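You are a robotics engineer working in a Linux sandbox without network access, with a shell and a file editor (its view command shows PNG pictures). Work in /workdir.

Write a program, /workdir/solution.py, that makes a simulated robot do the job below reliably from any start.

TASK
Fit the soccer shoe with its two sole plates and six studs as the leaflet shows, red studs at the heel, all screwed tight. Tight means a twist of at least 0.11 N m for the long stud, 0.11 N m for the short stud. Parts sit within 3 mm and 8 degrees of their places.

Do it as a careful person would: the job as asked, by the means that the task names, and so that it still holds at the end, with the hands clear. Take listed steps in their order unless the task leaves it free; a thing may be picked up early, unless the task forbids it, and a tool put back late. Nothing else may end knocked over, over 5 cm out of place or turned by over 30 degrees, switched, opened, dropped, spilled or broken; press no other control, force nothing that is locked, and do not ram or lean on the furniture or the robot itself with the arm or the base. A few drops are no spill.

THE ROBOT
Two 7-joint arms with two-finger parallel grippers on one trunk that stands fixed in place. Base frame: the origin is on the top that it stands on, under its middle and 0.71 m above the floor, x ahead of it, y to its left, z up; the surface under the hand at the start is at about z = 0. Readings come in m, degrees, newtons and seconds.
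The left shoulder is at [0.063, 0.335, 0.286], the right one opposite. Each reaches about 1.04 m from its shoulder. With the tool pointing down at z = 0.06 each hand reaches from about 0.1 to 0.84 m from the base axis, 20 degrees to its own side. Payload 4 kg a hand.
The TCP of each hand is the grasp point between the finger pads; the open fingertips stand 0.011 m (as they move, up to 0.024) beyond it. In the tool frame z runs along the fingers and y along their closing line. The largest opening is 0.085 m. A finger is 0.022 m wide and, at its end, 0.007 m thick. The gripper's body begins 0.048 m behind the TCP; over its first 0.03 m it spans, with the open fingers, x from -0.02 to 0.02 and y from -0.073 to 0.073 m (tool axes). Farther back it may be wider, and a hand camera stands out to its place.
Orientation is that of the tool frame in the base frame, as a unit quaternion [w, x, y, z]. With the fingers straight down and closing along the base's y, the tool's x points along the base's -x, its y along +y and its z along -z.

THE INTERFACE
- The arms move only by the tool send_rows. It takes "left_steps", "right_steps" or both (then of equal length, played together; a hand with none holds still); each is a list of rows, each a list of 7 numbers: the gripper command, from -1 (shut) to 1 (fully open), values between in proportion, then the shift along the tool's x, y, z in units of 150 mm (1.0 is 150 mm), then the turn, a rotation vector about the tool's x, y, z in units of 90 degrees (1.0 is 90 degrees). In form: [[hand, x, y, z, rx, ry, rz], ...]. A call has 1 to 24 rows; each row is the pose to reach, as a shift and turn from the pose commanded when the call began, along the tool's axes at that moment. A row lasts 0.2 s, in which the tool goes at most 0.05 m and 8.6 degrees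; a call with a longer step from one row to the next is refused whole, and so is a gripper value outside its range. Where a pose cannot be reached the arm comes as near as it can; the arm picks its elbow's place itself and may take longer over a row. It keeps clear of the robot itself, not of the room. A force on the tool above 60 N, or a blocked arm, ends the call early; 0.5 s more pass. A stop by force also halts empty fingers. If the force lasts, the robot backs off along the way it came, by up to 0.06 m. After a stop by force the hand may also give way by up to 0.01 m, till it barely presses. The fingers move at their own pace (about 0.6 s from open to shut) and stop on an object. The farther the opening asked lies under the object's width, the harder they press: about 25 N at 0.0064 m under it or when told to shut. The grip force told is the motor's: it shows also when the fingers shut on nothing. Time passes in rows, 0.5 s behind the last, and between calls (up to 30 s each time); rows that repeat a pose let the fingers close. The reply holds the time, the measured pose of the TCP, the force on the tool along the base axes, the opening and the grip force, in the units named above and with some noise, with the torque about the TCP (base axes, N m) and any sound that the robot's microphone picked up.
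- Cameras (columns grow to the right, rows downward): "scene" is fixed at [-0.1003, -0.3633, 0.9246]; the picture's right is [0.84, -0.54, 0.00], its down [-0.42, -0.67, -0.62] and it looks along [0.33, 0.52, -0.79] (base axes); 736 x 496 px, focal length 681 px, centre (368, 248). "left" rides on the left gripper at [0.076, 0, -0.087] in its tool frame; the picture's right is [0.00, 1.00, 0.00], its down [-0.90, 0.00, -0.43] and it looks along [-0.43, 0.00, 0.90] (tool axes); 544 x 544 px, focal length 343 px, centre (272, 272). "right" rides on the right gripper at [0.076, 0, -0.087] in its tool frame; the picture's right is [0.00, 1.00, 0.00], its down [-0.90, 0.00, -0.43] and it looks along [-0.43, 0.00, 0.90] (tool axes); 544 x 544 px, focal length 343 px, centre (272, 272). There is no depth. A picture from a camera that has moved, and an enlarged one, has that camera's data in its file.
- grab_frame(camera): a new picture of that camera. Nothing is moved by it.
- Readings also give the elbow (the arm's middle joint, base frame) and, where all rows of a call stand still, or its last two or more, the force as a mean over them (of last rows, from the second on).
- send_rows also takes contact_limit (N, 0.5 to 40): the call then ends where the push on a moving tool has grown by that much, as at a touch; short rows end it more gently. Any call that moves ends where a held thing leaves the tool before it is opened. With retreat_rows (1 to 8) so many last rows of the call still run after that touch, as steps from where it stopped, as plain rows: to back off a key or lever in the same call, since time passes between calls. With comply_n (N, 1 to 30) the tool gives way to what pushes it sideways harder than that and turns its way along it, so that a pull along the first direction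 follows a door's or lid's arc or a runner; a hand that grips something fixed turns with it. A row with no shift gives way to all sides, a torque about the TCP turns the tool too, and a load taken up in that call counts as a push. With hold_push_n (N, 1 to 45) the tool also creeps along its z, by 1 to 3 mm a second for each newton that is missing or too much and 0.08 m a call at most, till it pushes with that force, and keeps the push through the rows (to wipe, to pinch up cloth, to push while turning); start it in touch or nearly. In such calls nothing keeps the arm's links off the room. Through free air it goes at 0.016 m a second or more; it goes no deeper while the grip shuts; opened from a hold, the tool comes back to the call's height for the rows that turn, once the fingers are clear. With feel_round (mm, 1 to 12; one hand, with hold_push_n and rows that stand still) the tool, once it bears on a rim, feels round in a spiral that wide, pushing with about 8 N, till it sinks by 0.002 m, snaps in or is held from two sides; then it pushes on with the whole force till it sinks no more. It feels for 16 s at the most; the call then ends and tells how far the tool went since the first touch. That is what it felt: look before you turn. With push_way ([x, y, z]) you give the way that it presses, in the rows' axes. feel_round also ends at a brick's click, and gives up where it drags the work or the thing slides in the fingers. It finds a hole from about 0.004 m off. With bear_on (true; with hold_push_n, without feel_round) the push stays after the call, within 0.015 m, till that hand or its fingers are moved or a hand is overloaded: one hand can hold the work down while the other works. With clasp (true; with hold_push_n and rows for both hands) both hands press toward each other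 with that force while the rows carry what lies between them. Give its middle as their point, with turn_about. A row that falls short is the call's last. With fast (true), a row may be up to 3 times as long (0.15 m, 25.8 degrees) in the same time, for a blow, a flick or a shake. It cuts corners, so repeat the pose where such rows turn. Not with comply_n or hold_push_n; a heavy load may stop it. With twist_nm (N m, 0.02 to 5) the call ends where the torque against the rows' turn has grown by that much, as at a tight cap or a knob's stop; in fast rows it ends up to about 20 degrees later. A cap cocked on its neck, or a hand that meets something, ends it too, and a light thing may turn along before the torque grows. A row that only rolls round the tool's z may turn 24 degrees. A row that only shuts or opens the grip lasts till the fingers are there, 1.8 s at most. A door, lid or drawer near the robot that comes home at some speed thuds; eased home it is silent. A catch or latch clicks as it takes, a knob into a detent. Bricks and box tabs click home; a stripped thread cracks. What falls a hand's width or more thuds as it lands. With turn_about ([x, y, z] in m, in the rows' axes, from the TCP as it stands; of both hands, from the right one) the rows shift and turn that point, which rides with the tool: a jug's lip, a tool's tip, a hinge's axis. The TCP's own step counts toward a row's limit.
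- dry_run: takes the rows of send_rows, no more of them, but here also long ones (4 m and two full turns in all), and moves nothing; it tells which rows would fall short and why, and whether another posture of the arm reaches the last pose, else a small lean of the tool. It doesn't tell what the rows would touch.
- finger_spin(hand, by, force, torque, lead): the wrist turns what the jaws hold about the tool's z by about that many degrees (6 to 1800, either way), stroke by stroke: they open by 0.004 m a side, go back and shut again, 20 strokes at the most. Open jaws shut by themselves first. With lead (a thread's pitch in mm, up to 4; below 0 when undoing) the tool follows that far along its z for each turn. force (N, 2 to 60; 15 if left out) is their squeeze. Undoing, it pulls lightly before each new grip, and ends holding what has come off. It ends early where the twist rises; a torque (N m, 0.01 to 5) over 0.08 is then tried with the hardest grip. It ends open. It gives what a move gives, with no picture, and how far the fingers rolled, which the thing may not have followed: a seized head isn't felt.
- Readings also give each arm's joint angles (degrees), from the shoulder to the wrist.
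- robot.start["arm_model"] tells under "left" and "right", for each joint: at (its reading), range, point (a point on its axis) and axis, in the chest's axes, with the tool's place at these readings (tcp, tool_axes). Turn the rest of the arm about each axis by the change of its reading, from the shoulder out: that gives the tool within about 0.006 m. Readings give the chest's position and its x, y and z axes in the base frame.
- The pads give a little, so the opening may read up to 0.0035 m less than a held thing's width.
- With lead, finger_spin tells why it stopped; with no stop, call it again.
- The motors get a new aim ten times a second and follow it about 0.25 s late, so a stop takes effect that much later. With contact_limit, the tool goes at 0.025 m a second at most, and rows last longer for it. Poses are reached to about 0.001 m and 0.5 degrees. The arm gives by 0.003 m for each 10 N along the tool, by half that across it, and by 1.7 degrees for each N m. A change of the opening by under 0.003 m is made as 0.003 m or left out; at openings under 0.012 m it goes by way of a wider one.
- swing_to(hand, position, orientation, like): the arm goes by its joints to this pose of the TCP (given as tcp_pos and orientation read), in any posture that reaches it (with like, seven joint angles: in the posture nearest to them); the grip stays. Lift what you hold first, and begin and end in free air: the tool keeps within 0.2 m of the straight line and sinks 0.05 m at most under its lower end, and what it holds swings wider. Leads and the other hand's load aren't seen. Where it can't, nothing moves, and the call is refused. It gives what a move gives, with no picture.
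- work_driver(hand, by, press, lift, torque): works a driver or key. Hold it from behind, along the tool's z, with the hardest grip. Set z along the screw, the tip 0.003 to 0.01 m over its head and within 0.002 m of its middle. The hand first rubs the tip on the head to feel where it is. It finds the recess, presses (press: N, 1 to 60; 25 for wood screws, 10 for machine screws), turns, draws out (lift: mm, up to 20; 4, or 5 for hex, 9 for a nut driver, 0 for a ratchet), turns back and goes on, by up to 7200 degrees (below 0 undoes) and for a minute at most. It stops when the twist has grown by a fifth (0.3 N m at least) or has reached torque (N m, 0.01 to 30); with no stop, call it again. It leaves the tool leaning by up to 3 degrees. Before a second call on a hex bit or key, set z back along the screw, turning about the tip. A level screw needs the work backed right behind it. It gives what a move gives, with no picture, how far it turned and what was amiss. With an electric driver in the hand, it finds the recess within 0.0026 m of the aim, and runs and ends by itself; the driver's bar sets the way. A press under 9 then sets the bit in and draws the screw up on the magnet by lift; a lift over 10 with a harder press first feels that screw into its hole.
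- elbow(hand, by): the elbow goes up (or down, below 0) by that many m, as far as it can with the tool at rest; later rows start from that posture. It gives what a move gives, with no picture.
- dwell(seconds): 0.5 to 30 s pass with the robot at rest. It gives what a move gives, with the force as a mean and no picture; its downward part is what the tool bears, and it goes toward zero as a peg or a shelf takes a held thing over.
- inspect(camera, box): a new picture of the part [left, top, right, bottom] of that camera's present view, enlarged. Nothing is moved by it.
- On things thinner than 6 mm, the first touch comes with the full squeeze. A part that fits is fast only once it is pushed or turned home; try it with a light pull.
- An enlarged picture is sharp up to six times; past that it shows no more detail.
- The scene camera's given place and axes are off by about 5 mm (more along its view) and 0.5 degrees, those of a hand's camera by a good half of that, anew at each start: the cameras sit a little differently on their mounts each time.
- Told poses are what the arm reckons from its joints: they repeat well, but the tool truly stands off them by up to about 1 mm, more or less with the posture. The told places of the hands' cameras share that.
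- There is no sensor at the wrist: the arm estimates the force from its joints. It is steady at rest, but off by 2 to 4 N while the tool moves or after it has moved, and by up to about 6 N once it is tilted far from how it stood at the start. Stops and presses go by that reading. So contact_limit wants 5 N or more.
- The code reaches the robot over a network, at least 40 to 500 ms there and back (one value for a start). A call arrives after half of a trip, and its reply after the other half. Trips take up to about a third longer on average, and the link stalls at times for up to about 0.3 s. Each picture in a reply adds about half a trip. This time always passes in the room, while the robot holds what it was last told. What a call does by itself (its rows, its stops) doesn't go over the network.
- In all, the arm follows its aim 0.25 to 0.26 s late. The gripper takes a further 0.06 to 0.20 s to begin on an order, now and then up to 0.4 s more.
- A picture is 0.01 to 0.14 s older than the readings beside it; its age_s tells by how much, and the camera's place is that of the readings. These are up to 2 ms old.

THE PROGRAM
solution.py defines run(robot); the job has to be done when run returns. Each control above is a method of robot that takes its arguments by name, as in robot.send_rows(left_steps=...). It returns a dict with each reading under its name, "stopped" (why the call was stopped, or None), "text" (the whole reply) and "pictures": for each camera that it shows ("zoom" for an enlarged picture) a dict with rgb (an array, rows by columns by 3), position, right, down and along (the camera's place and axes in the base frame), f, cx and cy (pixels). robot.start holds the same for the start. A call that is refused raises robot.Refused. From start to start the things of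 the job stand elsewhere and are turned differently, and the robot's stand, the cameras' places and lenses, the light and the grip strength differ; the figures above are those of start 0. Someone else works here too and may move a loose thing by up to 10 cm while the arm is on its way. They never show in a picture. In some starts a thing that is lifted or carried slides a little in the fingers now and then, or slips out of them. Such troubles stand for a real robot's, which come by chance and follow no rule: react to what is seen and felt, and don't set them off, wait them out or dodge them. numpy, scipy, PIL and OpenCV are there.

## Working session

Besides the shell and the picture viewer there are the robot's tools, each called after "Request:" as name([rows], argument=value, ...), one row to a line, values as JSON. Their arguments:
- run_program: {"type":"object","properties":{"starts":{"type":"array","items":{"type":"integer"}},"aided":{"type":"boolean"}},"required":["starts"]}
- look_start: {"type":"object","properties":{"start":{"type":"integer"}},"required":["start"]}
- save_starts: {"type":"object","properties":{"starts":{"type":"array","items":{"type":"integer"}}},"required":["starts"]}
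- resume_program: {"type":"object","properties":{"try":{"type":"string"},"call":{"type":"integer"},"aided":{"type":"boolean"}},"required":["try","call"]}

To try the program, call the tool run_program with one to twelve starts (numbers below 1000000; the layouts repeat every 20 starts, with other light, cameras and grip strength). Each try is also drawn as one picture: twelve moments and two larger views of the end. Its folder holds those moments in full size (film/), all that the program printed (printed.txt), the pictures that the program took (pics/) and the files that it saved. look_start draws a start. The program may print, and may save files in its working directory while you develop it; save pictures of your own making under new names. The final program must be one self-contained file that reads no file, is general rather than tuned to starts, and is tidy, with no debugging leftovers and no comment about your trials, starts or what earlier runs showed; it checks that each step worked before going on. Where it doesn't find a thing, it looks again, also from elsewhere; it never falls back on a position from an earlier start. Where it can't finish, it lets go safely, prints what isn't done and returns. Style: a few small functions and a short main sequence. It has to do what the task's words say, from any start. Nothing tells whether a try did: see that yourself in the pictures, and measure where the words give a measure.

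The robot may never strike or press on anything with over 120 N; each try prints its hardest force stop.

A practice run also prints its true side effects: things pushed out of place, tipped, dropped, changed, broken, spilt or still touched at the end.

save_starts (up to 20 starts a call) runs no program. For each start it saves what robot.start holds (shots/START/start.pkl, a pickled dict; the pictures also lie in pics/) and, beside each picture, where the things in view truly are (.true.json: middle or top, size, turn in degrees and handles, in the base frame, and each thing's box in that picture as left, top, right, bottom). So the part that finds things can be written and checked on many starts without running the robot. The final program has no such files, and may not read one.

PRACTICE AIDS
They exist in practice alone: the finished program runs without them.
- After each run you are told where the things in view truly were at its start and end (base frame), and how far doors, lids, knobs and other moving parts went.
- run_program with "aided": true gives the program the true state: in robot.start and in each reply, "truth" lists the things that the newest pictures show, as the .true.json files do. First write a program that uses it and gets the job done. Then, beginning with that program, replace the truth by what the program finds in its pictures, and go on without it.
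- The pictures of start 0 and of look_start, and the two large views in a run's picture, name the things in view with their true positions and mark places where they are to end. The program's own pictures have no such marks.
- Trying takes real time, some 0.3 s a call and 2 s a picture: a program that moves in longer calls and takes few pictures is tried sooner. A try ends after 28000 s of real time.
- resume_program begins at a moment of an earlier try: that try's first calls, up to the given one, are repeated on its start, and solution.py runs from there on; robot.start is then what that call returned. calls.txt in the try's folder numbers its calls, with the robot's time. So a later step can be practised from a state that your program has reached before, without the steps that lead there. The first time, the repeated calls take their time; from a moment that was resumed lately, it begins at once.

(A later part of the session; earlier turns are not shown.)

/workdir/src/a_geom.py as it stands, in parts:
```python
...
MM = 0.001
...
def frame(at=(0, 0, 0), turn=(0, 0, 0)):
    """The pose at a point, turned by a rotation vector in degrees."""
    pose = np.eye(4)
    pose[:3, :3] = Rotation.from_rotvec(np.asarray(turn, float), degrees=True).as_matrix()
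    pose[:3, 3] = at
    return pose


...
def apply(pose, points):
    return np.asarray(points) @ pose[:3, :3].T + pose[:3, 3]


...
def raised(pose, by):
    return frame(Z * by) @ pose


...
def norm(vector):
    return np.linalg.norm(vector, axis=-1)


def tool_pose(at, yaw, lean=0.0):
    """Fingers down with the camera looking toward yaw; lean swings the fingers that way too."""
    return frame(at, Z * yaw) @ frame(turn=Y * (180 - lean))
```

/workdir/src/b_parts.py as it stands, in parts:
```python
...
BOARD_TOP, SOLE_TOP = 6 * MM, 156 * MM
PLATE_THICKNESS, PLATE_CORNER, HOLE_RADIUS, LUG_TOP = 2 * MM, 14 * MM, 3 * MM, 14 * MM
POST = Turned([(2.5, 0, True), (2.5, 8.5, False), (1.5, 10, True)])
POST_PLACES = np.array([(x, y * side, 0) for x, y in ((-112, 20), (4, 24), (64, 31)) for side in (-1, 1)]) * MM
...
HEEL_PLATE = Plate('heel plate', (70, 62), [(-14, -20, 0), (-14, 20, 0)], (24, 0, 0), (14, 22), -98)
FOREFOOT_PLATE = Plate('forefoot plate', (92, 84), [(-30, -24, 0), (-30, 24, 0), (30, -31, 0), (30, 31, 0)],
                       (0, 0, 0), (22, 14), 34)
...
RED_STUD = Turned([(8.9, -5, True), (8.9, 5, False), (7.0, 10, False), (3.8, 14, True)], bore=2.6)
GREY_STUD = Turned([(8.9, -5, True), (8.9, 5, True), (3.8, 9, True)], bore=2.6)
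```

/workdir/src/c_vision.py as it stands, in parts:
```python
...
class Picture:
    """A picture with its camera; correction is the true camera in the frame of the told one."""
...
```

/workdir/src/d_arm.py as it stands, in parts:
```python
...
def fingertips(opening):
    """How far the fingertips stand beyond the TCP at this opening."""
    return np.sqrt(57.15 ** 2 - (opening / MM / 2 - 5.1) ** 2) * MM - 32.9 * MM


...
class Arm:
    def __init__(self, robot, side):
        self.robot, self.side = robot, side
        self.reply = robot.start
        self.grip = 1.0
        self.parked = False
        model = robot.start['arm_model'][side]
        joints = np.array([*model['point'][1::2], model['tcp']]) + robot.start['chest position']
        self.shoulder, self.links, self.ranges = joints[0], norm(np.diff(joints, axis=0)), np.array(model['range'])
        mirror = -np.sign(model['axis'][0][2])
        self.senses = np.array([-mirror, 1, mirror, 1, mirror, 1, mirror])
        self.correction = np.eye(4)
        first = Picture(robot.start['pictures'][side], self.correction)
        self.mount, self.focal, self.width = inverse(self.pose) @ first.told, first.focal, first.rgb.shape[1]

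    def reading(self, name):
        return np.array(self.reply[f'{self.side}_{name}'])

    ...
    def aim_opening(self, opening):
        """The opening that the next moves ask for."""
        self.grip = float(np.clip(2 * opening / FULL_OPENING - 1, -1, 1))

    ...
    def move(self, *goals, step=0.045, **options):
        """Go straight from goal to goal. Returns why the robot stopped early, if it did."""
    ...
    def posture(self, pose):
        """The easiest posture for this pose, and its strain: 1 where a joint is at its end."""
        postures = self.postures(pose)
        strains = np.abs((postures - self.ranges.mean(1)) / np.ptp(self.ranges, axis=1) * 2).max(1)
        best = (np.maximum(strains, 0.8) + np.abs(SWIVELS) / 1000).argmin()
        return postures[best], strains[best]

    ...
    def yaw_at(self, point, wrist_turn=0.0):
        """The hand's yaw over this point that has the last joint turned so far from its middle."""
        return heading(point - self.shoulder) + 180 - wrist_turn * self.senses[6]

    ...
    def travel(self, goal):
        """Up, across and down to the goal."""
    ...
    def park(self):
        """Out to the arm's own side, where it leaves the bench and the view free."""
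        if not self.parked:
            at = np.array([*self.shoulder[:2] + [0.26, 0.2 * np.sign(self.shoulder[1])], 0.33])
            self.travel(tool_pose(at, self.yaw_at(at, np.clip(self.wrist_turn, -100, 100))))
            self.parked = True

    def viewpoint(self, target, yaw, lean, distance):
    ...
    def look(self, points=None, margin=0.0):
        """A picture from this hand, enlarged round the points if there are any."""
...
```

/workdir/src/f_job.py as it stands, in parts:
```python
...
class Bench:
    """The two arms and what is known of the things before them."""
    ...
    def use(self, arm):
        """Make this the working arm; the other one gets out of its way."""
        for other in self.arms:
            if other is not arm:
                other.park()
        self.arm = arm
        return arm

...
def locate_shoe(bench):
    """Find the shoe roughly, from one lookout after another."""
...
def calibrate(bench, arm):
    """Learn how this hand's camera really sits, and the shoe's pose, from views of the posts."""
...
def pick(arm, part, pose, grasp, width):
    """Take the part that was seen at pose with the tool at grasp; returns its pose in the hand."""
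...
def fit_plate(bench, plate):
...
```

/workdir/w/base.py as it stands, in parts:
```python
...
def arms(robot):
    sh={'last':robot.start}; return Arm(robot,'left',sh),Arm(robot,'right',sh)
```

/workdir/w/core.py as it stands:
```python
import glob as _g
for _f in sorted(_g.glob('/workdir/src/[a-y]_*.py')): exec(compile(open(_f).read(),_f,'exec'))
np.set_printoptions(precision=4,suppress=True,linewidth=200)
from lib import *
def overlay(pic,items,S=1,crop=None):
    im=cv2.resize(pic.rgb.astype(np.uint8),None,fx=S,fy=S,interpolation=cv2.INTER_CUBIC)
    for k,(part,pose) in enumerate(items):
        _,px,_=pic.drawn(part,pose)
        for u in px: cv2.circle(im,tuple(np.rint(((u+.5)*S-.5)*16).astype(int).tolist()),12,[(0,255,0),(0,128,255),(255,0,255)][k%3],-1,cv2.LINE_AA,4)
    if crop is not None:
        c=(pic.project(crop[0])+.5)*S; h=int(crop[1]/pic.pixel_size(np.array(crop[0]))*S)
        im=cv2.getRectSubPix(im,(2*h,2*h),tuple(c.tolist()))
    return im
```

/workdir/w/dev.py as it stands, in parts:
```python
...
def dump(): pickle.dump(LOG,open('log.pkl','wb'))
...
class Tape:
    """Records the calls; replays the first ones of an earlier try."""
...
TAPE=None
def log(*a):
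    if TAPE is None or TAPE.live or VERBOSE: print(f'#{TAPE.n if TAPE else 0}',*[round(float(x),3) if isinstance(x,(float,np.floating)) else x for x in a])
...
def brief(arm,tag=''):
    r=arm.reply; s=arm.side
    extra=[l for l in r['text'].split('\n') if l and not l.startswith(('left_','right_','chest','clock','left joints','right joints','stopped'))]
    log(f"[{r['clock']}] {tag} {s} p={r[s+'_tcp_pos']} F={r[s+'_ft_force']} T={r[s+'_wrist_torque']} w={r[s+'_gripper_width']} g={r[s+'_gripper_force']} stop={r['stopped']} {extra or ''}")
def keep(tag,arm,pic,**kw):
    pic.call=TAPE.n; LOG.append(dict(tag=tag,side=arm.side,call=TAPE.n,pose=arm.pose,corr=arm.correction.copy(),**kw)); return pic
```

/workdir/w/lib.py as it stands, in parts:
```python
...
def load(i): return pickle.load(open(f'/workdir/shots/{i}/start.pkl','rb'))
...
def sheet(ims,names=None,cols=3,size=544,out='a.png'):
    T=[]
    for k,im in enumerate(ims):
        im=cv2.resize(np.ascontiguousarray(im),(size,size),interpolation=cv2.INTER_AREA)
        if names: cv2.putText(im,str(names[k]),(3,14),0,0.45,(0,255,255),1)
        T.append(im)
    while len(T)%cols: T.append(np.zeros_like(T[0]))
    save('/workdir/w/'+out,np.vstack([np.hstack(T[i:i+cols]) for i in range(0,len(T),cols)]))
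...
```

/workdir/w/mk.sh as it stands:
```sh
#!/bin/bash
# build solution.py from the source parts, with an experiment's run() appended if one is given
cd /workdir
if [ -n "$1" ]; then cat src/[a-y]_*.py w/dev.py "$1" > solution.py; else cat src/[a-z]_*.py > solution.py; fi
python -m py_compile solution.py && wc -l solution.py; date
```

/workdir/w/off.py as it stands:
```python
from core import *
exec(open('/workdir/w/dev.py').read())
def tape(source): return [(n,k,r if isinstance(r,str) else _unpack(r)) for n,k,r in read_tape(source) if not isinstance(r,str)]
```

```bash
cd /workdir && cat >> w/off.py <<'E'
def pictures(source,tags=None):
    T=tape(source); L=pickle.load(open(f'/workdir/runs/{source}/log.pkl','rb')); out=[]
    for e in L:
        if tags is None or e['tag'] in tags:
            r=T[e['call']][2]['pictures']; p=Picture(list(r.values())[0],e['corr']); p.e=e; out.append(p)
    return out
E
cat > w/t7.py <<'E'
from off import *
P=pictures('010_start0',('pre','held','after'))+pictures('010_start19',('held','after'))[2:4]
sheet([p.rgb.astype(np.uint8) for p in P],[(p.e['tag'],p.e['call']) for p in P],4,450)
E
cd w; python t7.py; head -42 ../runs/010_start0/printed.txt | cut -c1-200 | tail -22; sed -n 1,45p ../runs/010_start0/calls.txt | awk '{printf "%s:%s:%s ",$1,$2,$4}'
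```

```text
#23 [ 60.  30.  -0.  63.   0.  87. -36.] [ 59.4  30.    0.9  63.6  -0.4  86.6 -34.8] [ 0.1404  0.3015 -0.1987]
#26 [65.6] swung right p=[0.3, 0.1614, 0.3124] F=[0.7, 2.0, 1.5] T=[-0.1, 0.17, -0.14] w=0.0853 g=0.1 stop=None 
#26 [  72.   38.   -0.   52.   14.   95. -113.] [  72.3   37.9    1.7   53.2   12.8   94.6 -111.9] [0.145  0.5048 0.06  ]
#28 cal right [-2.8596  3.4322  5.6087] [-0.0903 -0.0886 -0.0044] [0.342  0.1001 0.1558] -89.978 [ 76.4568   0.1158 -86.6066] [0.195  0.1419 0.1778]
#29 [73.6] swung right p=[0.3233, -0.5342, 0.3299] F=[1.3, 1.7, 0.0] T=[-0.15, 0.17, -0.02] w=0.0853 g=0.1 stop=None 
#29 [ -38.    3.    0.   99.    0.   78. -100.] [-30.2   3.4   8.4  98.8  -0.5  78.  -98.7] [ 0.2  0.2 -0.1]
#30 [86.5] swung left p=[0.3717, 0.3532, 0.2651] F=[0.8, 1.7, -0.8] T=[-0.33, 0.07, -0.04] w=0.0853 g=0.0 stop=None 
#30 [-47.  13. -45. 105.   1.  74. 135.] [-46.4  15.2 -43.8 103.1   2.2  74.7 134.9] [-0.084   0.1598  0.3641]
#32 plate [0.3535 0.3299 0.0072] -13.55
#33 [102.2] swung left p=[0.3766, 0.3246, 0.2401] F=[-0.1, 0.8, -1.1] T=[-0.12, -0.12, -0.08] w=0.0853 g=0.0 stop=None 
#33 [  68.   27.   91.  114.  -29.   69. -132.] [  70.1   25.8   95.1  115.2  -27.3   69.6 -130.7] [-0.1867  0.3075  0.1   ]
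#36 pick [-0.009   0.3326  0.3733] [-0.0889  0.0619 -0.0891] 1.0
#38 [107.8] down left p=[0.3764, 0.3246, 0.0354] F=[-1.1, -0.4, -0.2] T=[0.14, -0.18, 0.0] w=0.0356 g=0.0 stop=None 
#40 [110.5] shut left p=[0.377, 0.3241, 0.0355] F=[-0.5, 0.0, -0.1] T=[0.07, -0.07, -0.06] w=0.022 g=24.8 stop=None 
#42 [117.6] swung left p=[0.3418, 0.1137, 0.2398] F=[-0.9, 1.1, -0.7] T=[-0.06, -0.2, -0.04] w=0.022 g=24.9 stop=None 
#42 [  38.   11.   -0.  108.   -0.   61. -128.] [  37.8   10.5    0.6  108.    -0.1   61.1 -127.3] [-0.0804 -0.0752 -0.2   ]
#45 held [-0.6206  0.9645 -0.0045] [-0.8196 -2.1969  0.104 ] 0.821
#45 shoe [ 0.4648 -0.1046  0.3575] 0.391
#47 held [ 0.0532 -0.2734 -0.5267] [ 0.4385 -0.2315 -0.0491] 0.821
#49 held [ 0.0497 -0.2425  0.6695] [ 0.7022 -3.4228 -0.264 ] 0.815
#50 [125.1] over left p=[0.3415, 0.1702, 0.1931] F=[1.3, 2.1, -0.3] T=[-0.21, 0.18, 0.04] w=0.022 g=24.8 stop=None 
#51 [127.3] in left p=[0.3414, 0.1705, 0.1863] F=[-0.2, 2.2, 1.2] T=[-0.19, -0.11, 0.03] w=0.022 g=24.7 stop=stopped in row 6 (left hand): the force on the tool changed by as much as was asked; the co
1:4.2:swing_to 2:6.3:swing_to 3:6.7:grab_frame 4:10.7:swing_to 5:12.0:dwell 6:12.4:inspect 7:15.9:swing_to 8:17.3:dwell 9:17.7:inspect 10:25.0:swing_to 11:26.4:dwell 12:26.9:inspect 13:32.6:swing_to 14:34.0:dwell 15:34.4:inspect 16:40.0:swing_to 17:45.3:swing_to 18:46.7:dwell 19:47.1:inspect 20:50.4:swing_to 21:51.7:dwell 22:52.0:inspect 23:58.5:swing_to 24:59.9:dwell 25:60.3:inspect 26:65.6:swing_to 27:67.0:dwell 28:67.3:inspect 29:73.6:swing_to 30:86.5:swing_to 31:86.8:grab_frame 32:87.5:inspect 33:102.2:swing_to 34:102.6:dry_run 35:104.4:send_rows 36:104.8:inspect 37:106.1:send_rows 38:107.8:send_rows 39:108.9:send_rows 40:110.5:send_rows 41:112.4:send_rows 42:117.6:swing_to 43:118.0:dry_run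 44:119.1:send_rows 45:119.5:inspect 
```

View /workdir/w/a.png

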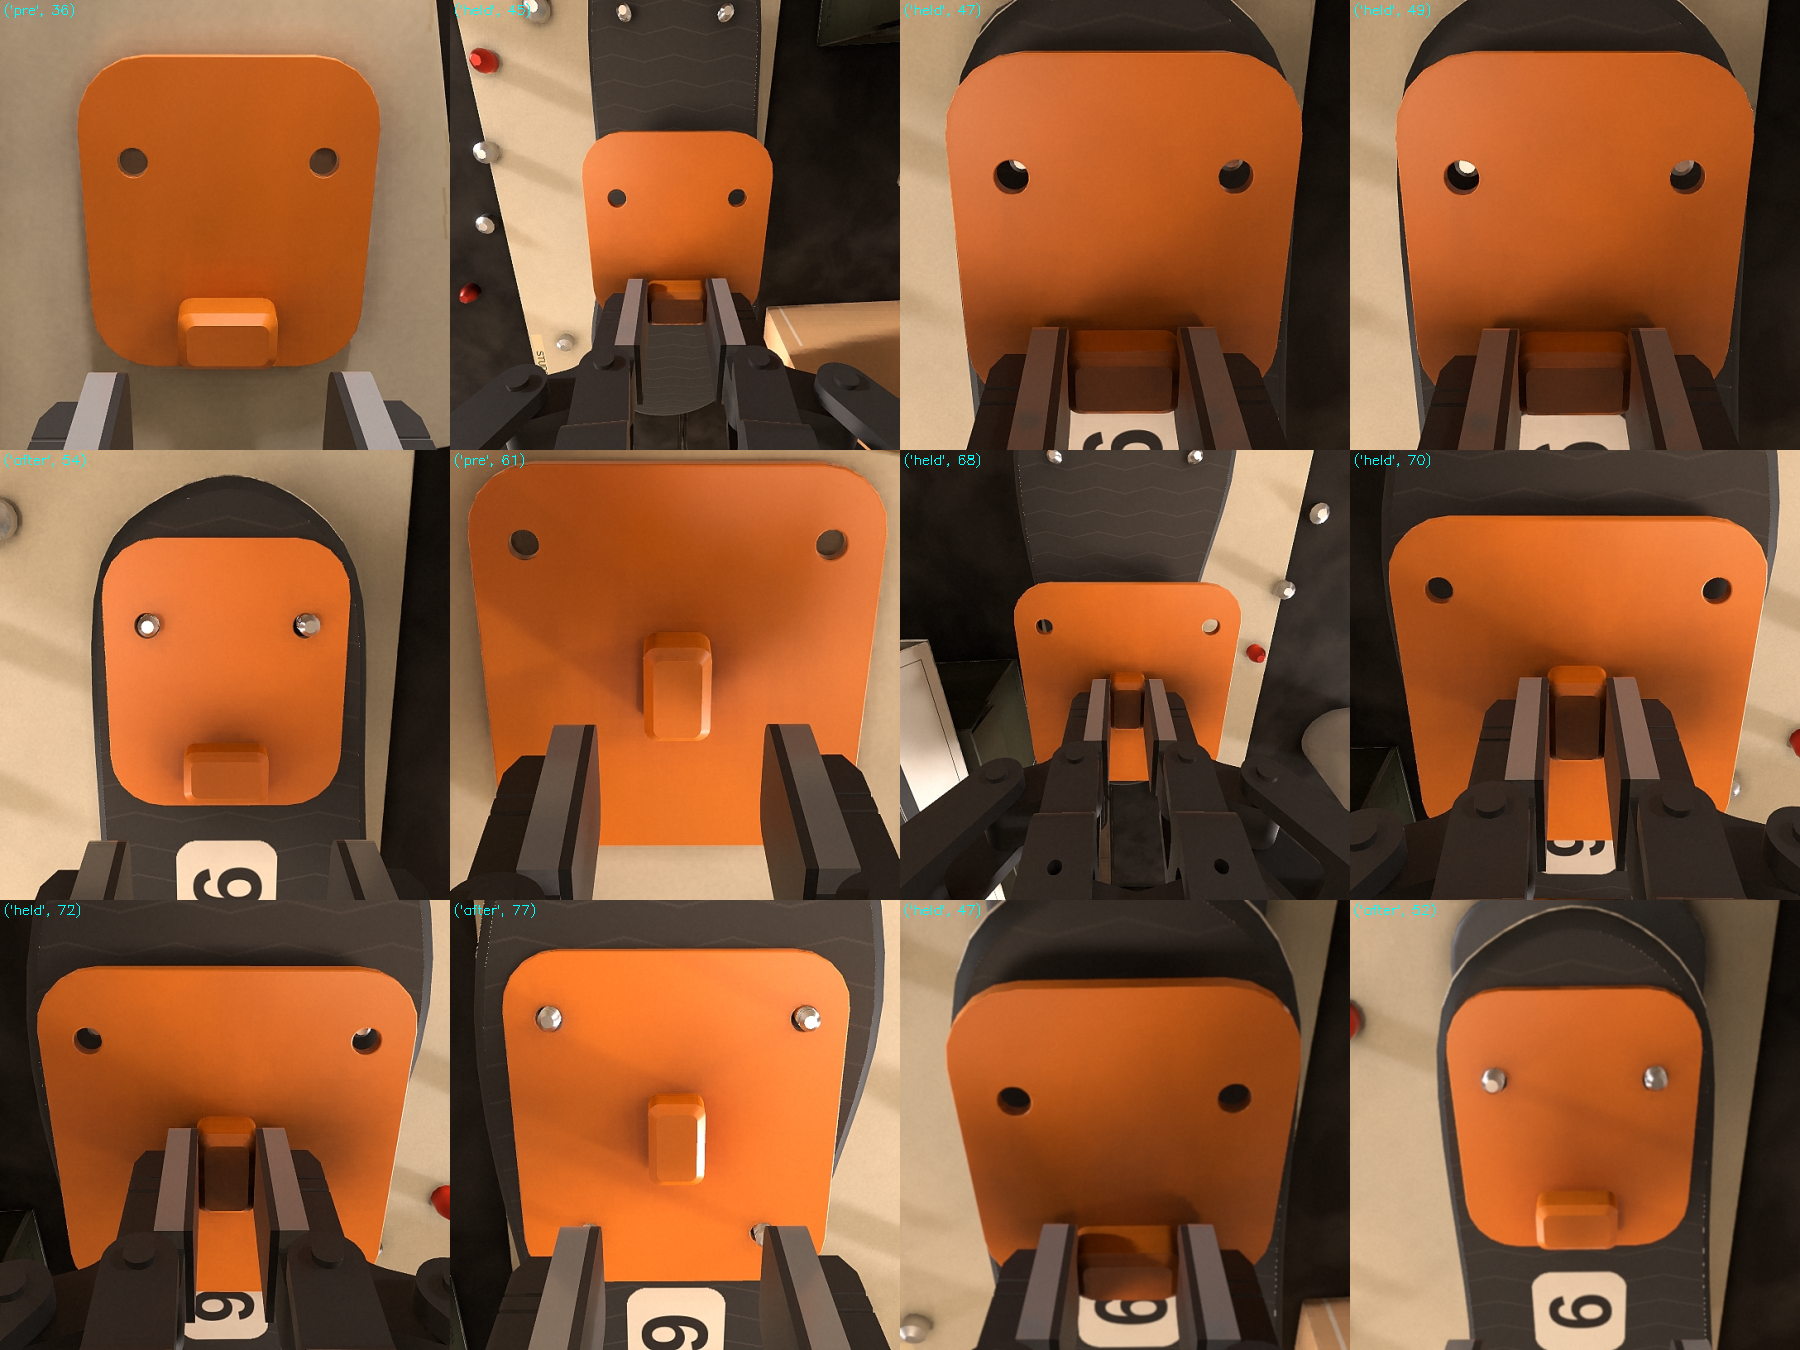

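```bash
cd /workdir && sed -i 's/LUG_TOP = 2 \* MM, 14/LUG_TOP = 4 * MM, 14/' src/b_parts.py && sed -i 's|np.maximum(strains, 0.8) + np.abs(SWIVELS) / 1000|np.maximum(strains, 0.84) + np.abs(SWIVELS) / 250|; /brief(self, .swung/d' src/d_arm.py && cat > w/e3.py <<'E'
def run(robot):
    tp=Tape(robot,'010_start0',77); bench=Bench(tp)
    try:
        locate_shoe(bench)
        for arm in bench.arms: calibrate(bench,arm)
        fit_plate(bench,HEEL_PLATE)
        fit_plate(bench,FOREFOOT_PLATE)
        arm=bench.arm
        for part,at,k in ((RED_STUD,(0.194,0.204,0.011),0),(GREY_STUD,(0.221,-0.083,0.011),3)):
            pose=frame(at)
            grasp=tool_pose(np.array(at)+Z*(fingertips(0.018)-0.003),arm.yaw_at(np.array(at),0))
            held=pick(arm,part,pose,grasp,0.018)
            log('held',held[:3,3]/MM)
            arm.move(raised(arm.pose,0.03))
            keep('inhand',arm,arm.look(apply(arm.pose,held[:3,3]),0.02),held=held)
            post=apply(bench.shoe,POST_PLACES[k])
            tool=tool_pose((0,0,0),arm.yaw_at(post,0))
            seat=frame(post+Z*0.009-apply(tool,held[:3,3]))@tool
            arm.travel(raised(seat,0.03))
            keep('hover',arm,arm.look(post+Z*0.02,0.03),held=held)
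            arm.move(raised(seat,0.009),raised(seat,0.009))
            keep('hover',arm,arm.look(post+Z*0.012,0.025),held=held)
            arm.move(raised(seat,-0.002),contact_limit=6,step=0.002); brief(arm,'in')
            log('rest',(arm.pose-seat)[:3,3]/MM)
            keep('on',arm,arm.look(post+Z*0.012,0.025),held=held)
            for i in range(3):
                arm.reply=tp.finger_spin(hand=arm.side,by=720,lead=1.0,torque=0.16); brief(arm,'spin')
                log('rest',(arm.pose-seat)[:3,3]/MM,arm.reading('joint angles'),[k for k in arm.reply if not k.startswith(('left','right'))])
                arm.aim_opening(arm.opening)
                keep('spun',arm,arm.look(post+Z*0.012,0.025),held=held)
                if arm.reply['stopped']: break
            arm.aim_opening(0.032); arm.move(arm.pose,raised(arm.pose,0.04))
            keep('done',arm,arm.look(post+Z*0.012,0.025),held=held)
    finally: dump()
E
w/mk.sh w/e3.py
```

```text
878 solution.py
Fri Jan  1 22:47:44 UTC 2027
```

Request:
resume_program(try="010_start0", call=77, aided=true)

```text
start 0: the program crashed; ended at 177 s after 0 calls; force stops 0; side effects: none; picture: runs/011_start0/film.png
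truly, at the start (base frame, m): heel plate middle [0.353, 0.33, 0.013], turned -14.0 degrees; clamped soccer shoe middle [0.342, 0.1, 0.086], turned -90.0 degrees; forefoot plate middle [0.305, -0.126, 0.013], turned -81.0 degrees; long stud middle [0.194, 0.204, 0.016], turned -115.0 degrees; long stud middle [0.125, -0.017, 0.01], turned 16.0 degrees; short stud middle [0.241, 0.239, 0.013], turned 10.0 degrees; short stud middle [0.179, 0.133, 0.013], turned -53.0 degrees; short stud middle [0.161, 0.063, 0.007], turned 4.0 degrees; short stud middle [0.221, -0.083, 0.013], turned -177.0 degrees; front short carton flap middle [0.525, -0.171, 0.145], turned to -0.0 degrees (shut 0.0, open 160.0); stud leaflet middle [0.561, 0.347, 0.264], turned -89.0 degrees; left long carton flap middle [0.678, -0.097, 0.15], turned to 0.0 degrees (shut 0.0, open 160.0); cream work board middle [0.302, 0.1, 0.003], turned -90.0 degrees; packing tape middle [0.681, -0.163, 0.147], its own corners [[0.457, -0.138, 0.106], [0.461, -0.21, 0.106], [0.905, -0.189, 0.106], [0.901, -0.117, 0.106]], 90% lying open; Tempo Run packing slip middle [0.693, -0.163, 0.126], its own corners [[0.556, -0.274, 0.126], [0.835, -0.267, 0.127], [0.83, -0.051, 0.127], [0.551, -0.059, 0.126]], 100% lying open; right long carton flap middle [0.684, -0.23, 0.15], turned to 0.0 degrees (shut 0.0, open 160.0)
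truly, at the end (base frame, m): heel plate middle [0.341, 0.198, 0.163], turned -90.0 degrees; clamped soccer shoe middle [0.342, 0.1, 0.086], turned -90.0 degrees; forefoot plate middle [0.342, 0.066, 0.163], turned -90.0 degrees; long stud middle [0.194, 0.204, 0.016], turned -115.0 degrees; long stud middle [0.125, -0.017, 0.01], turned 16.0 degrees; short stud middle [0.241, 0.239, 0.013], turned 10.0 degrees; short stud middle [0.179, 0.133, 0.013], turned -53.0 degrees; short stud middle [0.161, 0.063, 0.007], turned 4.0 degrees; short stud middle [0.221, -0.083, 0.013], turned -177.0 degrees; cream work board middle [0.302, 0.1, 0.003], turned -90.0 degrees; stud leaflet middle [0.561, 0.347, 0.264], turned -89.0 degrees; left long carton flap middle [0.678, -0.097, 0.15], turned to 0.0 degrees (shut 0.0, open 160.0); shoe box lid middle [0.627, 0.337, 0.125], turned to -0.0 degrees (shut 0.0, open 165.0); packing tape middle [0.681, -0.163, 0.147], its own corners [[0.457, -0.138, 0.106], [0.461, -0.21, 0.106], [0.905, -0.189, 0.106], [0.901, -0.117, 0.106]], 90% lying open
truly, parts that move: front short carton flap turns from 0 (shut) to 160 (open) degrees: -0 at the start, -0 to -0 on the way, -0 at the end; left long carton flap turns from 0 (shut) to 160 (open) degrees: 0 at the start, 0 to 0 on the way, 0 at the end; right long carton flap turns from 0 (shut) to 160 (open) degrees: 0 at the start, 0 to 0 on the way, 0 at the end; shoe box lid turns from 0 (shut) to 165 (open) degrees: -0 at the start, -0 to -0 on the way, -0 at the end
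Traceback (most recent call last):
  File "solution.py", line 850, in run
    fit_plate(bench,HEEL_PLATE)
    ~~~~~~~~~^^^^^^^^^^^^^^^^^^
  File "solution.py", line 771, in fit_plate
    picture = keep('held', arm, arm.look(apply(arm.pose @ held, plate.rim), 0.04 if height > 0.05 else 0.008))
                                ~~~~~~~~^^^^^^^^^^^^^^^^^^^^^^^^^^^^^^^^^^^^^^^^^^^^^^^^^^^^^^^^^^^^^^^^^^^^^
  File "solution.py", line 555, in look
    reply = self.robot.inspect(camera=self.side, box=[left, top, left + size, top + size])
  File "solution.py", line 824, in call
    if entry[0]!=name: raise RuntimeError(f'tape: call {self.n+1} was {entry[0]}, now {name}')
                       ^^^^^^^^^^^^^^^^^^^^^^^^^^^^^^^^^^^^^^^^^^^^^^^^^^^^^^^^^^^^^^^^^^^^^^^
RuntimeError: tape: call 43 was dry_run, now inspect
```

```bash
cd /workdir && cat >> w/dev.py <<'E'
def skip(bench):
    """Fast-forward the tape to its live end."""
    while not TAPE.live:
        entry=TAPE.old.pop(0); pickle.dump(entry,TAPE.out)
        if not isinstance(entry[2],str):
            TAPE.n+=1
            if 'left_tcp_pos' in entry[2]:
                for arm in bench.arms:
                    arm.reply=entry[2]
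                    if arm.side+'_steps' in entry[1] and entry[0]=='send_rows': arm.grip=entry[1][arm.side+'_steps'][-1][0]
E
python - <<'E'
s=open('/workdir/w/e3.py').read()
s=s.replace("""        fit_plate(bench,HEEL_PLATE)
        fit_plate(bench,FOREFOOT_PLATE)
        arm=bench.arm""","""        skip(bench); arm=bench.arm=bench.arms[0]; bench.arms[1].parked=True""")
open('/workdir/w/e3.py','w').write(s)
E
w/mk.sh w/e3.py
```

```text
886 solution.py
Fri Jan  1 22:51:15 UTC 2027
```

Request:
resume_program(try="010_start0", call=77, aided=true)

```text
start 0: the program crashed; ended at 183 s after 2 calls; force stops 0; side effects: none; picture: runs/012_start0/film.png
truly, at the start (base frame, m): heel plate middle [0.353, 0.33, 0.013], turned -14.0 degrees; clamped soccer shoe middle [0.342, 0.1, 0.086], turned -90.0 degrees; forefoot plate middle [0.305, -0.126, 0.013], turned -81.0 degrees; long stud middle [0.194, 0.204, 0.016], turned -115.0 degrees; long stud middle [0.125, -0.017, 0.01], turned 16.0 degrees; short stud middle [0.241, 0.239, 0.013], turned 10.0 degrees; short stud middle [0.179, 0.133, 0.013], turned -53.0 degrees; short stud middle [0.161, 0.063, 0.007], turned 4.0 degrees; short stud middle [0.221, -0.083, 0.013], turned -177.0 degrees; front short carton flap middle [0.525, -0.171, 0.145], turned to -0.0 degrees (shut 0.0, open 160.0); stud leaflet middle [0.561, 0.347, 0.264], turned -89.0 degrees; left long carton flap middle [0.678, -0.097, 0.15], turned to 0.0 degrees (shut 0.0, open 160.0); cream work board middle [0.302, 0.1, 0.003], turned -90.0 degrees; packing tape middle [0.681, -0.163, 0.147], its own corners [[0.457, -0.138, 0.106], [0.461, -0.21, 0.106], [0.905, -0.189, 0.106], [0.901, -0.117, 0.106]], 90% lying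 open; Tempo Run packing slip middle [0.693, -0.163, 0.126], its own corners [[0.556, -0.274, 0.126], [0.835, -0.267, 0.127], [0.83, -0.051, 0.127], [0.551, -0.059, 0.126]], 100% lying open; right long carton flap middle [0.684, -0.23, 0.15], turned to 0.0 degrees (shut 0.0, open 160.0)
truly, at the end (base frame, m): heel plate middle [0.341, 0.198, 0.163], turned -90.0 degrees; clamped soccer shoe middle [0.342, 0.1, 0.086], turned -90.0 degrees; forefoot plate middle [0.342, 0.066, 0.163], turned -90.0 degrees; long stud middle [0.194, 0.204, 0.016], turned -115.0 degrees; long stud middle [0.125, -0.017, 0.01], turned 16.0 degrees; short stud middle [0.241, 0.239, 0.013], turned 10.0 degrees; short stud middle [0.179, 0.133, 0.013], turned -53.0 degrees; short stud middle [0.161, 0.063, 0.007], turned 4.0 degrees; short stud middle [0.221, -0.083, 0.013], turned -177.0 degrees; cream work board middle [0.302, 0.1, 0.003], turned -90.0 degrees; stud leaflet middle [0.561, 0.347, 0.264], turned -89.0 degrees
truly, parts that move: front short carton flap turns from 0 (shut) to 160 (open) degrees: -0 at the start, -0 to -0 on the way, -0 at the end; left long carton flap turns from 0 (shut) to 160 (open) degrees: 0 at the start, 0 to 0 on the way, 0 at the end; right long carton flap turns from 0 (shut) to 160 (open) degrees: 0 at the start, 0 to 0 on the way, 0 at the end; shoe box lid turns from 0 (shut) to 165 (open) degrees: -0 at the start, -0 to -0 on the way, -0 at the end
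#79 DRY left hand would fall short: row 1 (row 1: joint 4 at its end (1 is at the shoulder); short by 0.062 m and 0.0 degrees; no clear posture reaches the last pose from here; it does with the tool turned by [0.0, 15.0, 0.0] degrees about the base axes)
Traceback (most recent call last):
  File "solution.py", line 864, in run
    held=pick(arm,part,pose,grasp,0.018)
  File "solution.py", line 700, in pick
    arm.travel(raised(grasp, 35 * MM))
    ~~~~~~~~~~^^^^^^^^^^^^^^^^^^^^^^^^
  File "solution.py", line 532, in travel
    raise Setback(f'the {self.side} hand did not get to {goal[:3, 3].round(2)}')
<run_path>.Setback: the left hand did not get to [0.19 0.2  0.07]
```

```bash
cd /workdir && python - <<'E'
s=open('/workdir/w/e3.py').read()
s=s.replace("            pose=frame(at)\n","            pose=frame(at); arm=bench.use(bench.arms[1])\n")
s=s.replace("arm.yaw_at(np.array(at),0))","arm.yaw_at(np.array(at),-90 if k==0 else 0))")
open('/workdir/w/e3.py','w').write(s)
E
w/mk.sh w/e3.py
```

```text
886 solution.py
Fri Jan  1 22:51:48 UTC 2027
```

Request:
resume_program(try="010_start0", call=77, aided=true)

```text
start 0: the program crashed; ended at 180 s after 1 calls; force stops 0; side effects: none; picture: runs/013_start0/film.png
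truly, at the start (base frame, m): heel plate middle [0.353, 0.33, 0.013], turned -14.0 degrees; clamped soccer shoe middle [0.342, 0.1, 0.086], turned -90.0 degrees; forefoot plate middle [0.305, -0.126, 0.013], turned -81.0 degrees; long stud middle [0.194, 0.204, 0.016], turned -115.0 degrees; long stud middle [0.125, -0.017, 0.01], turned 16.0 degrees; short stud middle [0.241, 0.239, 0.013], turned 10.0 degrees; short stud middle [0.179, 0.133, 0.013], turned -53.0 degrees; short stud middle [0.161, 0.063, 0.007], turned 4.0 degrees; short stud middle [0.221, -0.083, 0.013], turned -177.0 degrees; front short carton flap middle [0.525, -0.171, 0.145], turned to -0.0 degrees (shut 0.0, open 160.0); stud leaflet middle [0.561, 0.347, 0.264], turned -89.0 degrees; left long carton flap middle [0.678, -0.097, 0.15], turned to 0.0 degrees (shut 0.0, open 160.0); cream work board middle [0.302, 0.1, 0.003], turned -90.0 degrees; packing tape middle [0.681, -0.163, 0.147], its own corners [[0.457, -0.138, 0.106], [0.461, -0.21, 0.106], [0.905, -0.189, 0.106], [0.901, -0.117, 0.106]], 90% lying open; Tempo Run packing slip middle [0.693, -0.163, 0.126], its own corners [[0.556, -0.274, 0.126], [0.835, -0.267, 0.127], [0.83, -0.051, 0.127], [0.551, -0.059, 0.126]], 100% lying open; right long carton flap middle [0.684, -0.23, 0.15], turned to 0.0 degrees (shut 0.0, open 160.0)
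truly, at the end (base frame, m): heel plate middle [0.341, 0.198, 0.163], turned -90.0 degrees; clamped soccer shoe middle [0.342, 0.1, 0.086], turned -90.0 degrees; forefoot plate middle [0.342, 0.066, 0.163], turned -90.0 degrees; long stud middle [0.194, 0.204, 0.016], turned -115.0 degrees; long stud middle [0.125, -0.017, 0.01], turned 16.0 degrees; short stud middle [0.241, 0.239, 0.013], turned 10.0 degrees; short stud middle [0.179, 0.133, 0.013], turned -53.0 degrees; short stud middle [0.161, 0.063, 0.007], turned 4.0 degrees; short stud middle [0.221, -0.083, 0.013], turned -177.0 degrees; cream work board middle [0.302, 0.1, 0.003], turned -90.0 degrees; stud leaflet middle [0.561, 0.347, 0.264], turned -89.0 degrees; left long carton flap middle [0.678, -0.097, 0.15], turned to 0.0 degrees (shut 0.0, open 160.0); shoe box lid middle [0.627, 0.337, 0.125], turned to -0.0 degrees (shut 0.0, open 165.0); packing tape middle [0.681, -0.163, 0.147], its own corners [[0.457, -0.138, 0.106], [0.461, -0.21, 0.106], [0.905, -0.189, 0.106], [0.901, -0.117, 0.106]], 90% lying open
truly, parts that move: front short carton flap turns from 0 (shut) to 160 (open) degrees: -0 at the start, -0 to -0 on the way, -0 at the end; left long carton flap turns from 0 (shut) to 160 (open) degrees: 0 at the start, 0 to 0 on the way, 0 at the end; right long carton flap turns from 0 (shut) to 160 (open) degrees: 0 at the start, 0 to 0 on the way, 0 at the end; shoe box lid turns from 0 (shut) to 165 (open) degrees: -0 at the start, -0 to -0 on the way, -0 at the end
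#77 REFUSED swing_to it found no way there; nothing moved
Traceback (most recent call last):
  File "solution.py", line 526, in travel
    self.swing(aloft(goal))
    ~~~~~~~~~~^^^^^^^^^^^^^
  File "solution.py", line 516, in swing
    self.reply = self.robot.swing_to(
                 ~~~~~~~~~~~~~~~~~~~^
  File "solution.py", line 830, in call
    if isinstance(reply,str): log('REFUSED',name,reply); raise self.Refused(reply)
                                                         ^^^^^^^^^^^^^^^^^^^^^^^^^
Refused: it found no way there; nothing moved

The above exception was the direct cause of the following exception:

Traceback (most recent call last):
  File "solution.py", line 864, in run
    held=pick(arm,part,pose,grasp,0.018)
  File "solution.py", line 700, in pick
    arm.travel(raised(grasp, 35 * MM))
    ~~~~~~~~~~^^^^^^^^^^^^^^^^^^^^^^^^
  File "solution.py", line 528, in travel
    raise Setback(f'the {self.side} hand found no way to {goal[:3, 3].round(2)}') from refusal
<run_path>.Setback: the right hand found no way to [0.19 0.2  0.07]
```

```bash
cd /workdir && python - <<'E'
s=open('src/d_arm.py').read()
s=s.replace("        self.parked = False\n","")
s=s.replace("""        if not self.parked:
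            at = np.array([*self.shoulder[:2] + [0.26, 0.2 * np.sign(self.shoulder[1])], 0.33])
            self.travel(tool_pose(at, self.yaw_at(at, np.clip(self.wrist_turn, -100, 100))))
            self.parked = True
""","""        at = np.array([*self.shoulder[:2] + [0.26, 0.2 * np.sign(self.shoulder[1])], 0.33])
        if norm(self.pose[:3, 3] - at) > 0.02:
            self.travel(tool_pose(at, self.yaw_at(at, np.clip(self.wrist_turn, -100, 100))))
""")
open('src/d_arm.py','w').write(s)
E
grep -n parked src/*; sed -i 's/; bench.arms\[1\].parked=True//' w/e3.py; w/mk.sh w/e3.py
```

```text
883 solution.py
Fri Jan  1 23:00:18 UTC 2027
```

Request:
resume_program(try="010_start0", call=77, aided=true)

```text
start 0: the program ran to its end; ended at 587 s after 56 calls; force stops 0; side effects: none; picture: runs/014_start0/film.png
truly, at the start (base frame, m): heel plate middle [0.353, 0.33, 0.013], turned -14.0 degrees; clamped soccer shoe middle [0.342, 0.1, 0.086], turned -90.0 degrees; forefoot plate middle [0.305, -0.126, 0.013], turned -81.0 degrees; long stud middle [0.194, 0.204, 0.016], turned -115.0 degrees; long stud middle [0.125, -0.017, 0.01], turned 16.0 degrees; short stud middle [0.241, 0.239, 0.013], turned 10.0 degrees; short stud middle [0.179, 0.133, 0.013], turned -53.0 degrees; short stud middle [0.161, 0.063, 0.007], turned 4.0 degrees; short stud middle [0.221, -0.083, 0.013], turned -177.0 degrees; front short carton flap middle [0.525, -0.171, 0.145], turned to -0.0 degrees (shut 0.0, open 160.0); stud leaflet middle [0.561, 0.347, 0.264], turned -89.0 degrees; left long carton flap middle [0.678, -0.097, 0.15], turned to 0.0 degrees (shut 0.0, open 160.0); cream work board middle [0.302, 0.1, 0.003], turned -90.0 degrees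; packing tape middle [0.681, -0.163, 0.147], its own corners [[0.457, -0.138, 0.106], [0.461, -0.21, 0.106], [0.905, -0.189, 0.106], [0.901, -0.117, 0.106]], 90% lying open; Tempo Run packing slip middle [0.693, -0.163, 0.126], its own corners [[0.556, -0.274, 0.126], [0.835, -0.267, 0.127], [0.83, -0.051, 0.127], [0.551, -0.059, 0.126]], 100% lying open; right long carton flap middle [0.684, -0.23, 0.15], turned to 0.0 degrees (shut 0.0, open 160.0)
truly, at the end (base frame, m): heel plate middle [0.341, 0.198, 0.163], turned -90.0 degrees; clamped soccer shoe middle [0.342, 0.1, 0.086], turned -90.0 degrees; forefoot plate middle [0.342, 0.067, 0.163], turned -90.0 degrees; long stud middle [0.322, 0.212, 0.169], turned -38.0 degrees; long stud middle [0.125, -0.017, 0.01], turned 16.0 degrees; short stud middle [0.241, 0.239, 0.013], turned 10.0 degrees; short stud middle [0.179, 0.133, 0.013], turned -53.0 degrees; short stud middle [0.161, 0.063, 0.007], turned 4.0 degrees; short stud middle [0.366, 0.096, 0.167], turned 167.0 degrees; cream work board middle [0.302, 0.1, 0.003], turned -90.0 degrees; stud leaflet middle [0.561, 0.347, 0.264], turned -89.0 degrees; front short carton flap middle [0.525, -0.171, 0.145], turned to -0.0 degrees (shut 0.0, open 160.0); shoe box lid middle [0.627, 0.337, 0.125], turned to -0.0 degrees (shut 0.0, open 165.0); left long carton flap middle [0.678, -0.097, 0.15], turned to 0.0 degrees (shut 0.0, open 160.0); red t-shirt middle [0.224, 0.779, 0.04], its own corners (two of the hem, then the upper outer ends) [[0.305, 0.734, 0.006], [0.137, 0.709, 0.016], [0.16, 0.766, 0.005], [0.26, 0.779, 0.005]], the middle of its top edge [0.137, 0.839, 0.01], 19% lying open; shoe box middle [0.627, 0.352, 0.064], turned -87.0 degrees
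truly, parts that move: front short carton flap turns from 0 (shut) to 160 (open) degrees: -0 at the start, -0 to -0 on the way, -0 at the end; left long carton flap turns from 0 (shut) to 160 (open) degrees: 0 at the start, 0 to 0 on the way, 0 at the end; right long carton flap turns from 0 (shut) to 160 (open) degrees: 0 at the start, 0 to 0 on the way, 0 at the end; shoe box lid turns from 0 (shut) to 165 (open) degrees: -0 at the start, -0 to -0 on the way, -0 at the end
d', 'strokes', 'truth', 'pictures']
#100 [329.3] spin right p=[0.3218, 0.2115, 0.1876] F=[0.2, 0.6, 1.3] T=[-0.05, 0.08, -0.07] w=0.0259 g=0.1 stop=None ['fingers rolled: 720.0', 'strokes: 6']
#100 rest [-0.2189 -0.8068  1.8648] [ 57.9  45.9 -13.9  60.7  10.4  74.1  -6.3] ['stopped', 'text', 'clock', 'chest position', 'chest axes', 'fingers rolled', 'strokes', 'truth', 'pictures']
#102 [386.4] spin right p=[0.3221, 0.2117, 0.186] F=[0.0, 0.8, 1.5] T=[-0.22, 0.02, -0.04] w=0.0259 g=0.0 stop=the twist at the wrist rose to the torque asked for ['fingers rolled: 685.0', 'strokes: 6']
#102 rest [ 0.0811 -0.6068  0.2648] [  70.7   45.2   14.3   61.5  -10.3   74.  -117.8] ['stopped', 'text', 'clock', 'chest position', 'chest axes', 'fingers rolled', 'strokes', 'truth', 'pictures']
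#110 pick [-0.1906 -0.0605 -0.0565] [ 0.0107 -0.0718 -0.    ] 0.912
#112 [402.7] down right p=[0.2212, -0.0833, 0.0327] F=[-0.7, 2.6, 2.1] T=[-0.29, -0.14, -0.06] w=0.032 g=0.1 stop=None 
#114 [405.2] shut right p=[0.2208, -0.0829, 0.0319] F=[-0.1, 1.9, 1.4] T=[-0.28, 0.02, -0.16] w=0.0176 g=25.0 stop=None 
#114 held [-0.1069  0.     20.9569]
#124 [417.8] in right p=[0.366, 0.0957, 0.191] F=[-0.4, 2.8, 2.2] T=[-0.22, -0.12, -0.17] w=0.0176 g=25.2 stop=stopped in row 6 (right hand): the force on the tool changed by as much as was asked; the commanded pose now lies on the row's line, as far along as the tool got 
#124 rest [-0.0163 -0.4805  5.2555]
#126 [467.4] spin right p=[0.366, 0.0961, 0.19] F=[-0.2, 1.1, 0.3] T=[0.0, -0.16, 0.0] w=0.0281 g=0.0 stop=None ['fingers rolled: 720.0', 'strokes: 5']
#126 rest [-0.0163 -0.0805  4.2555] [  74.5   37.1   34.8   81.7  -21.6   67.5 -162.9] ['stopped', 'text', 'clock', 'chest position', 'chest axes', 'fingers rolled', 'strokes', 'truth', 'pictures']
#128 [526.3] spin right p=[0.3659, 0.0961, 0.1888] F=[-1.2, 0.9, 1.5] T=[-0.08, -0.11, -0.09] w=0.0259 g=0.1 stop=None ['fingers rolled: 720.0', 'strokes: 5']
#128 rest [-0.1163 -0.0805  3.0555] [  75.5   37.2   36.1   82.1  -22.2   67.2 -162.9] ['stopped', 'text', 'clock', 'chest position', 'chest axes', 'fingers rolled', 'strokes', 'truth', 'pictures']
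#130 [584.2] spin right p=[0.366, 0.0963, 0.1873] F=[0.0, 2.9, 1.7] T=[-0.44, 0.08, 0.02] w=0.0259 g=0.0 stop=None ['fingers rolled: 720.0', 'strokes: 5']
#130 rest [-0.0163  0.1195  1.5555] [  75.1   37.3   35.6   82.2  -22.1   66.9 -163. ] ['stopped', 'text', 'clock', 'chest position', 'chest axes', 'fingers rolled', 'strokes', 'truth', 'pictures']
```

```bash
cd /workdir; head -14 runs/014_start0/printed.txt | cut -c1-260; cat > w/t7.py <<'E'
from off import *
P=pictures('014_start0',('pre','inhand','hover','on','spun','done'))
sheet([p.rgb.astype(np.uint8) for p in P],[(p.e['tag'],p.e['call']) for p in P],6,310)
T=tape('014_start0')
for i in (98,100,102,126): print(i,T[i][0],T[i][2]['text'][-330:].replace('\n',' | '),list(T[i][2]['pictures']))
for i in (103,105,133):
  print(i,[t for t in T[i][2].get('truth') or [] if 'stud' in t['name'] and t['centre'][2]>0.1 and t['centre'][2]<0.2])
E
cd w; python t7.py
```

```text
#82 pick [ 0.0356  0.3206 -0.0505] [0.044  0.2417 0.0002] 1.0
#84 [195.2] down right p=[0.1945, 0.205, 0.0323] F=[0.7, 1.4, 1.8] T=[-0.17, 0.11, -0.02] w=0.0317 g=0.0 stop=None 
#86 [197.7] shut right p=[0.1942, 0.204, 0.0319] F=[-0.5, 2.3, 1.2] T=[-0.42, -0.06, -0.09] w=0.0176 g=24.4 stop=None 
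#86 held [-0.2554  0.     20.9475]
#96 [212.8] in right p=[0.3222, 0.2124, 0.1907] F=[0.8, 1.0, 2.8] T=[-0.14, -0.03, -0.01] w=0.0176 g=24.5 stop=stopped in row 6 (right hand): the force on the tool changed by as much as was asked; the commanded pose now lies on the row's line, as far along as 
#96 rest [0.1811 0.0932 4.9648]
#98 [261.7] spin right p=[0.3228, 0.2119, 0.1894] F=[-0.1, 1.7, 1.0] T=[-0.26, 0.05, -0.13] w=0.0274 g=0.1 stop=None ['fingers rolled: 720.0', 'strokes: 5']
#98 rest [ 0.7811 -0.4068  3.6648] [  76.9   46.4   28.5   61.5  -20.8   76.3 -166.8] ['stopped', 'text', 'clock', 'chest position', 'chest axes', 'fingers rolled', 'strokes', 'truth', 'pictures']
#100 [329.3] spin right p=[0.3218, 0.2115, 0.1876] F=[0.2, 0.6, 1.3] T=[-0.05, 0.08, -0.07] w=0.0259 g=0.1 stop=None ['fingers rolled: 720.0', 'strokes: 6']
#100 rest [-0.2189 -0.8068  1.8648] [ 57.9  45.9 -13.9  60.7  10.4  74.1  -6.3] ['stopped', 'text', 'clock', 'chest position', 'chest axes', 'fingers rolled', 'strokes', 'truth', 'pictures']
#102 [386.4] spin right p=[0.3221, 0.2117, 0.186] F=[0.0, 0.8, 1.5] T=[-0.22, 0.02, -0.04] w=0.0259 g=0.0 stop=the twist at the wrist rose to the torque asked for ['fingers rolled: 685.0', 'strokes: 6']
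#102 rest [ 0.0811 -0.6068  0.2648] [  70.7   45.2   14.3   61.5  -10.3   74.  -117.8] ['stopped', 'text', 'clock', 'chest position', 'chest axes', 'fingers rolled', 'strokes', 'truth', 'pictures']
#110 pick [-0.1906 -0.0605 -0.0565] [ 0.0107 -0.0718 -0.    ] 0.912
#112 [402.7] down right p=[0.2212, -0.0833, 0.0327] F=[-0.7, 2.6, 2.1] T=[-0.29, -0.14, -0.06] w=0.032 g=0.1 stop=None 
98 finger_spin ght_wrist_torque: [-0.26, 0.05, -0.13] | right_gripper_width: 0.0274 | right_gripper_force: 0.1 | right_joint angles: [76.9, 46.4, 28.5, 61.5, -20.8, 76.3, -166.8] | right_elbow: [0.1351, -0.0319, 0.5739] | chest position: [-0.0, -0.0, 0.2859] | chest axes: [[1.0, 0.0, 0.0], [0.0, 1.0, 0.0], [0.0, 0.0, 1.0]] | fingers rolled: 720.0 | strokes: 5 []
100 finger_spin  | right_wrist_torque: [-0.05, 0.08, -0.07] | right_gripper_width: 0.0259 | right_gripper_force: 0.1 | right_joint angles: [57.9, 45.9, -13.9, 60.7, 10.4, 74.1, -6.3] | right_elbow: [0.2249, -0.078, 0.5799] | chest position: [-0.0, -0.0, 0.2859] | chest axes: [[1.0, 0.0, 0.0], [0.0, 1.0, 0.0], [0.0, 0.0, 1.0]] | fingers rolled: 720.0 | strokes: 6 []
102 finger_spin .0259 | right_gripper_force: 0.0 | right_joint angles: [70.7, 45.2, 14.3, 61.5, -10.3, 74.0, -117.8] | right_elbow: [0.1641, -0.0491, 0.5809] | chest position: [-0.0, -0.0, 0.2859] | chest axes: [[1.0, 0.0, 0.0], [0.0, 1.0, 0.0], [0.0, 0.0, 1.0]] | fingers rolled: 685.0 | strokes: 6 | stopped: the twist at the wrist rose to the torque asked for []
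126 finger_spin ] | right_wrist_torque: [0.0, -0.16, 0.0] | right_gripper_width: 0.0281 | right_gripper_force: 0.0 | right_joint angles: [74.5, 37.1, 34.8, 81.7, -21.6, 67.5, -162.9] | right_elbow: [0.1352, -0.084, 0.6189] | chest position: [-0.0, -0.0, 0.2859] | chest axes: [[1.0, 0.0, 0.0], [0.0, 1.0, 0.0], [0.0, 0.0, 1.0]] | fingers rolled: 720.0 | strokes: 5 []
103 [{'name': 'long stud', 'centre': [0.322, 0.212, 0.169], 'size': [0.018, 0.018, 0.019], 'yaw': -38.0, 'tilt': 0, 'foot_top_z': [0.16, 0.179]}]
105 [{'name': 'long stud', 'centre': [0.322, 0.212, 0.169], 'size': [0.018, 0.018, 0.019], 'yaw': -38.0, 'tilt': 0, 'foot_top_z': [0.16, 0.179]}]
133 [{'name': 'long stud', 'centre': [0.322, 0.212, 0.169], 'size': [0.018, 0.018, 0.019], 'yaw': -38.0, 'tilt': 0, 'foot_top_z': [0.16, 0.179]}, {'name': 'short stud', 'centre': [0.366, 0.096, 0.167], 'size': [0.018, 0.018, 0.014], 'yaw': 167.0, 'tilt': 0, 'foot_top_z': [0.16, 0.174]}]
```

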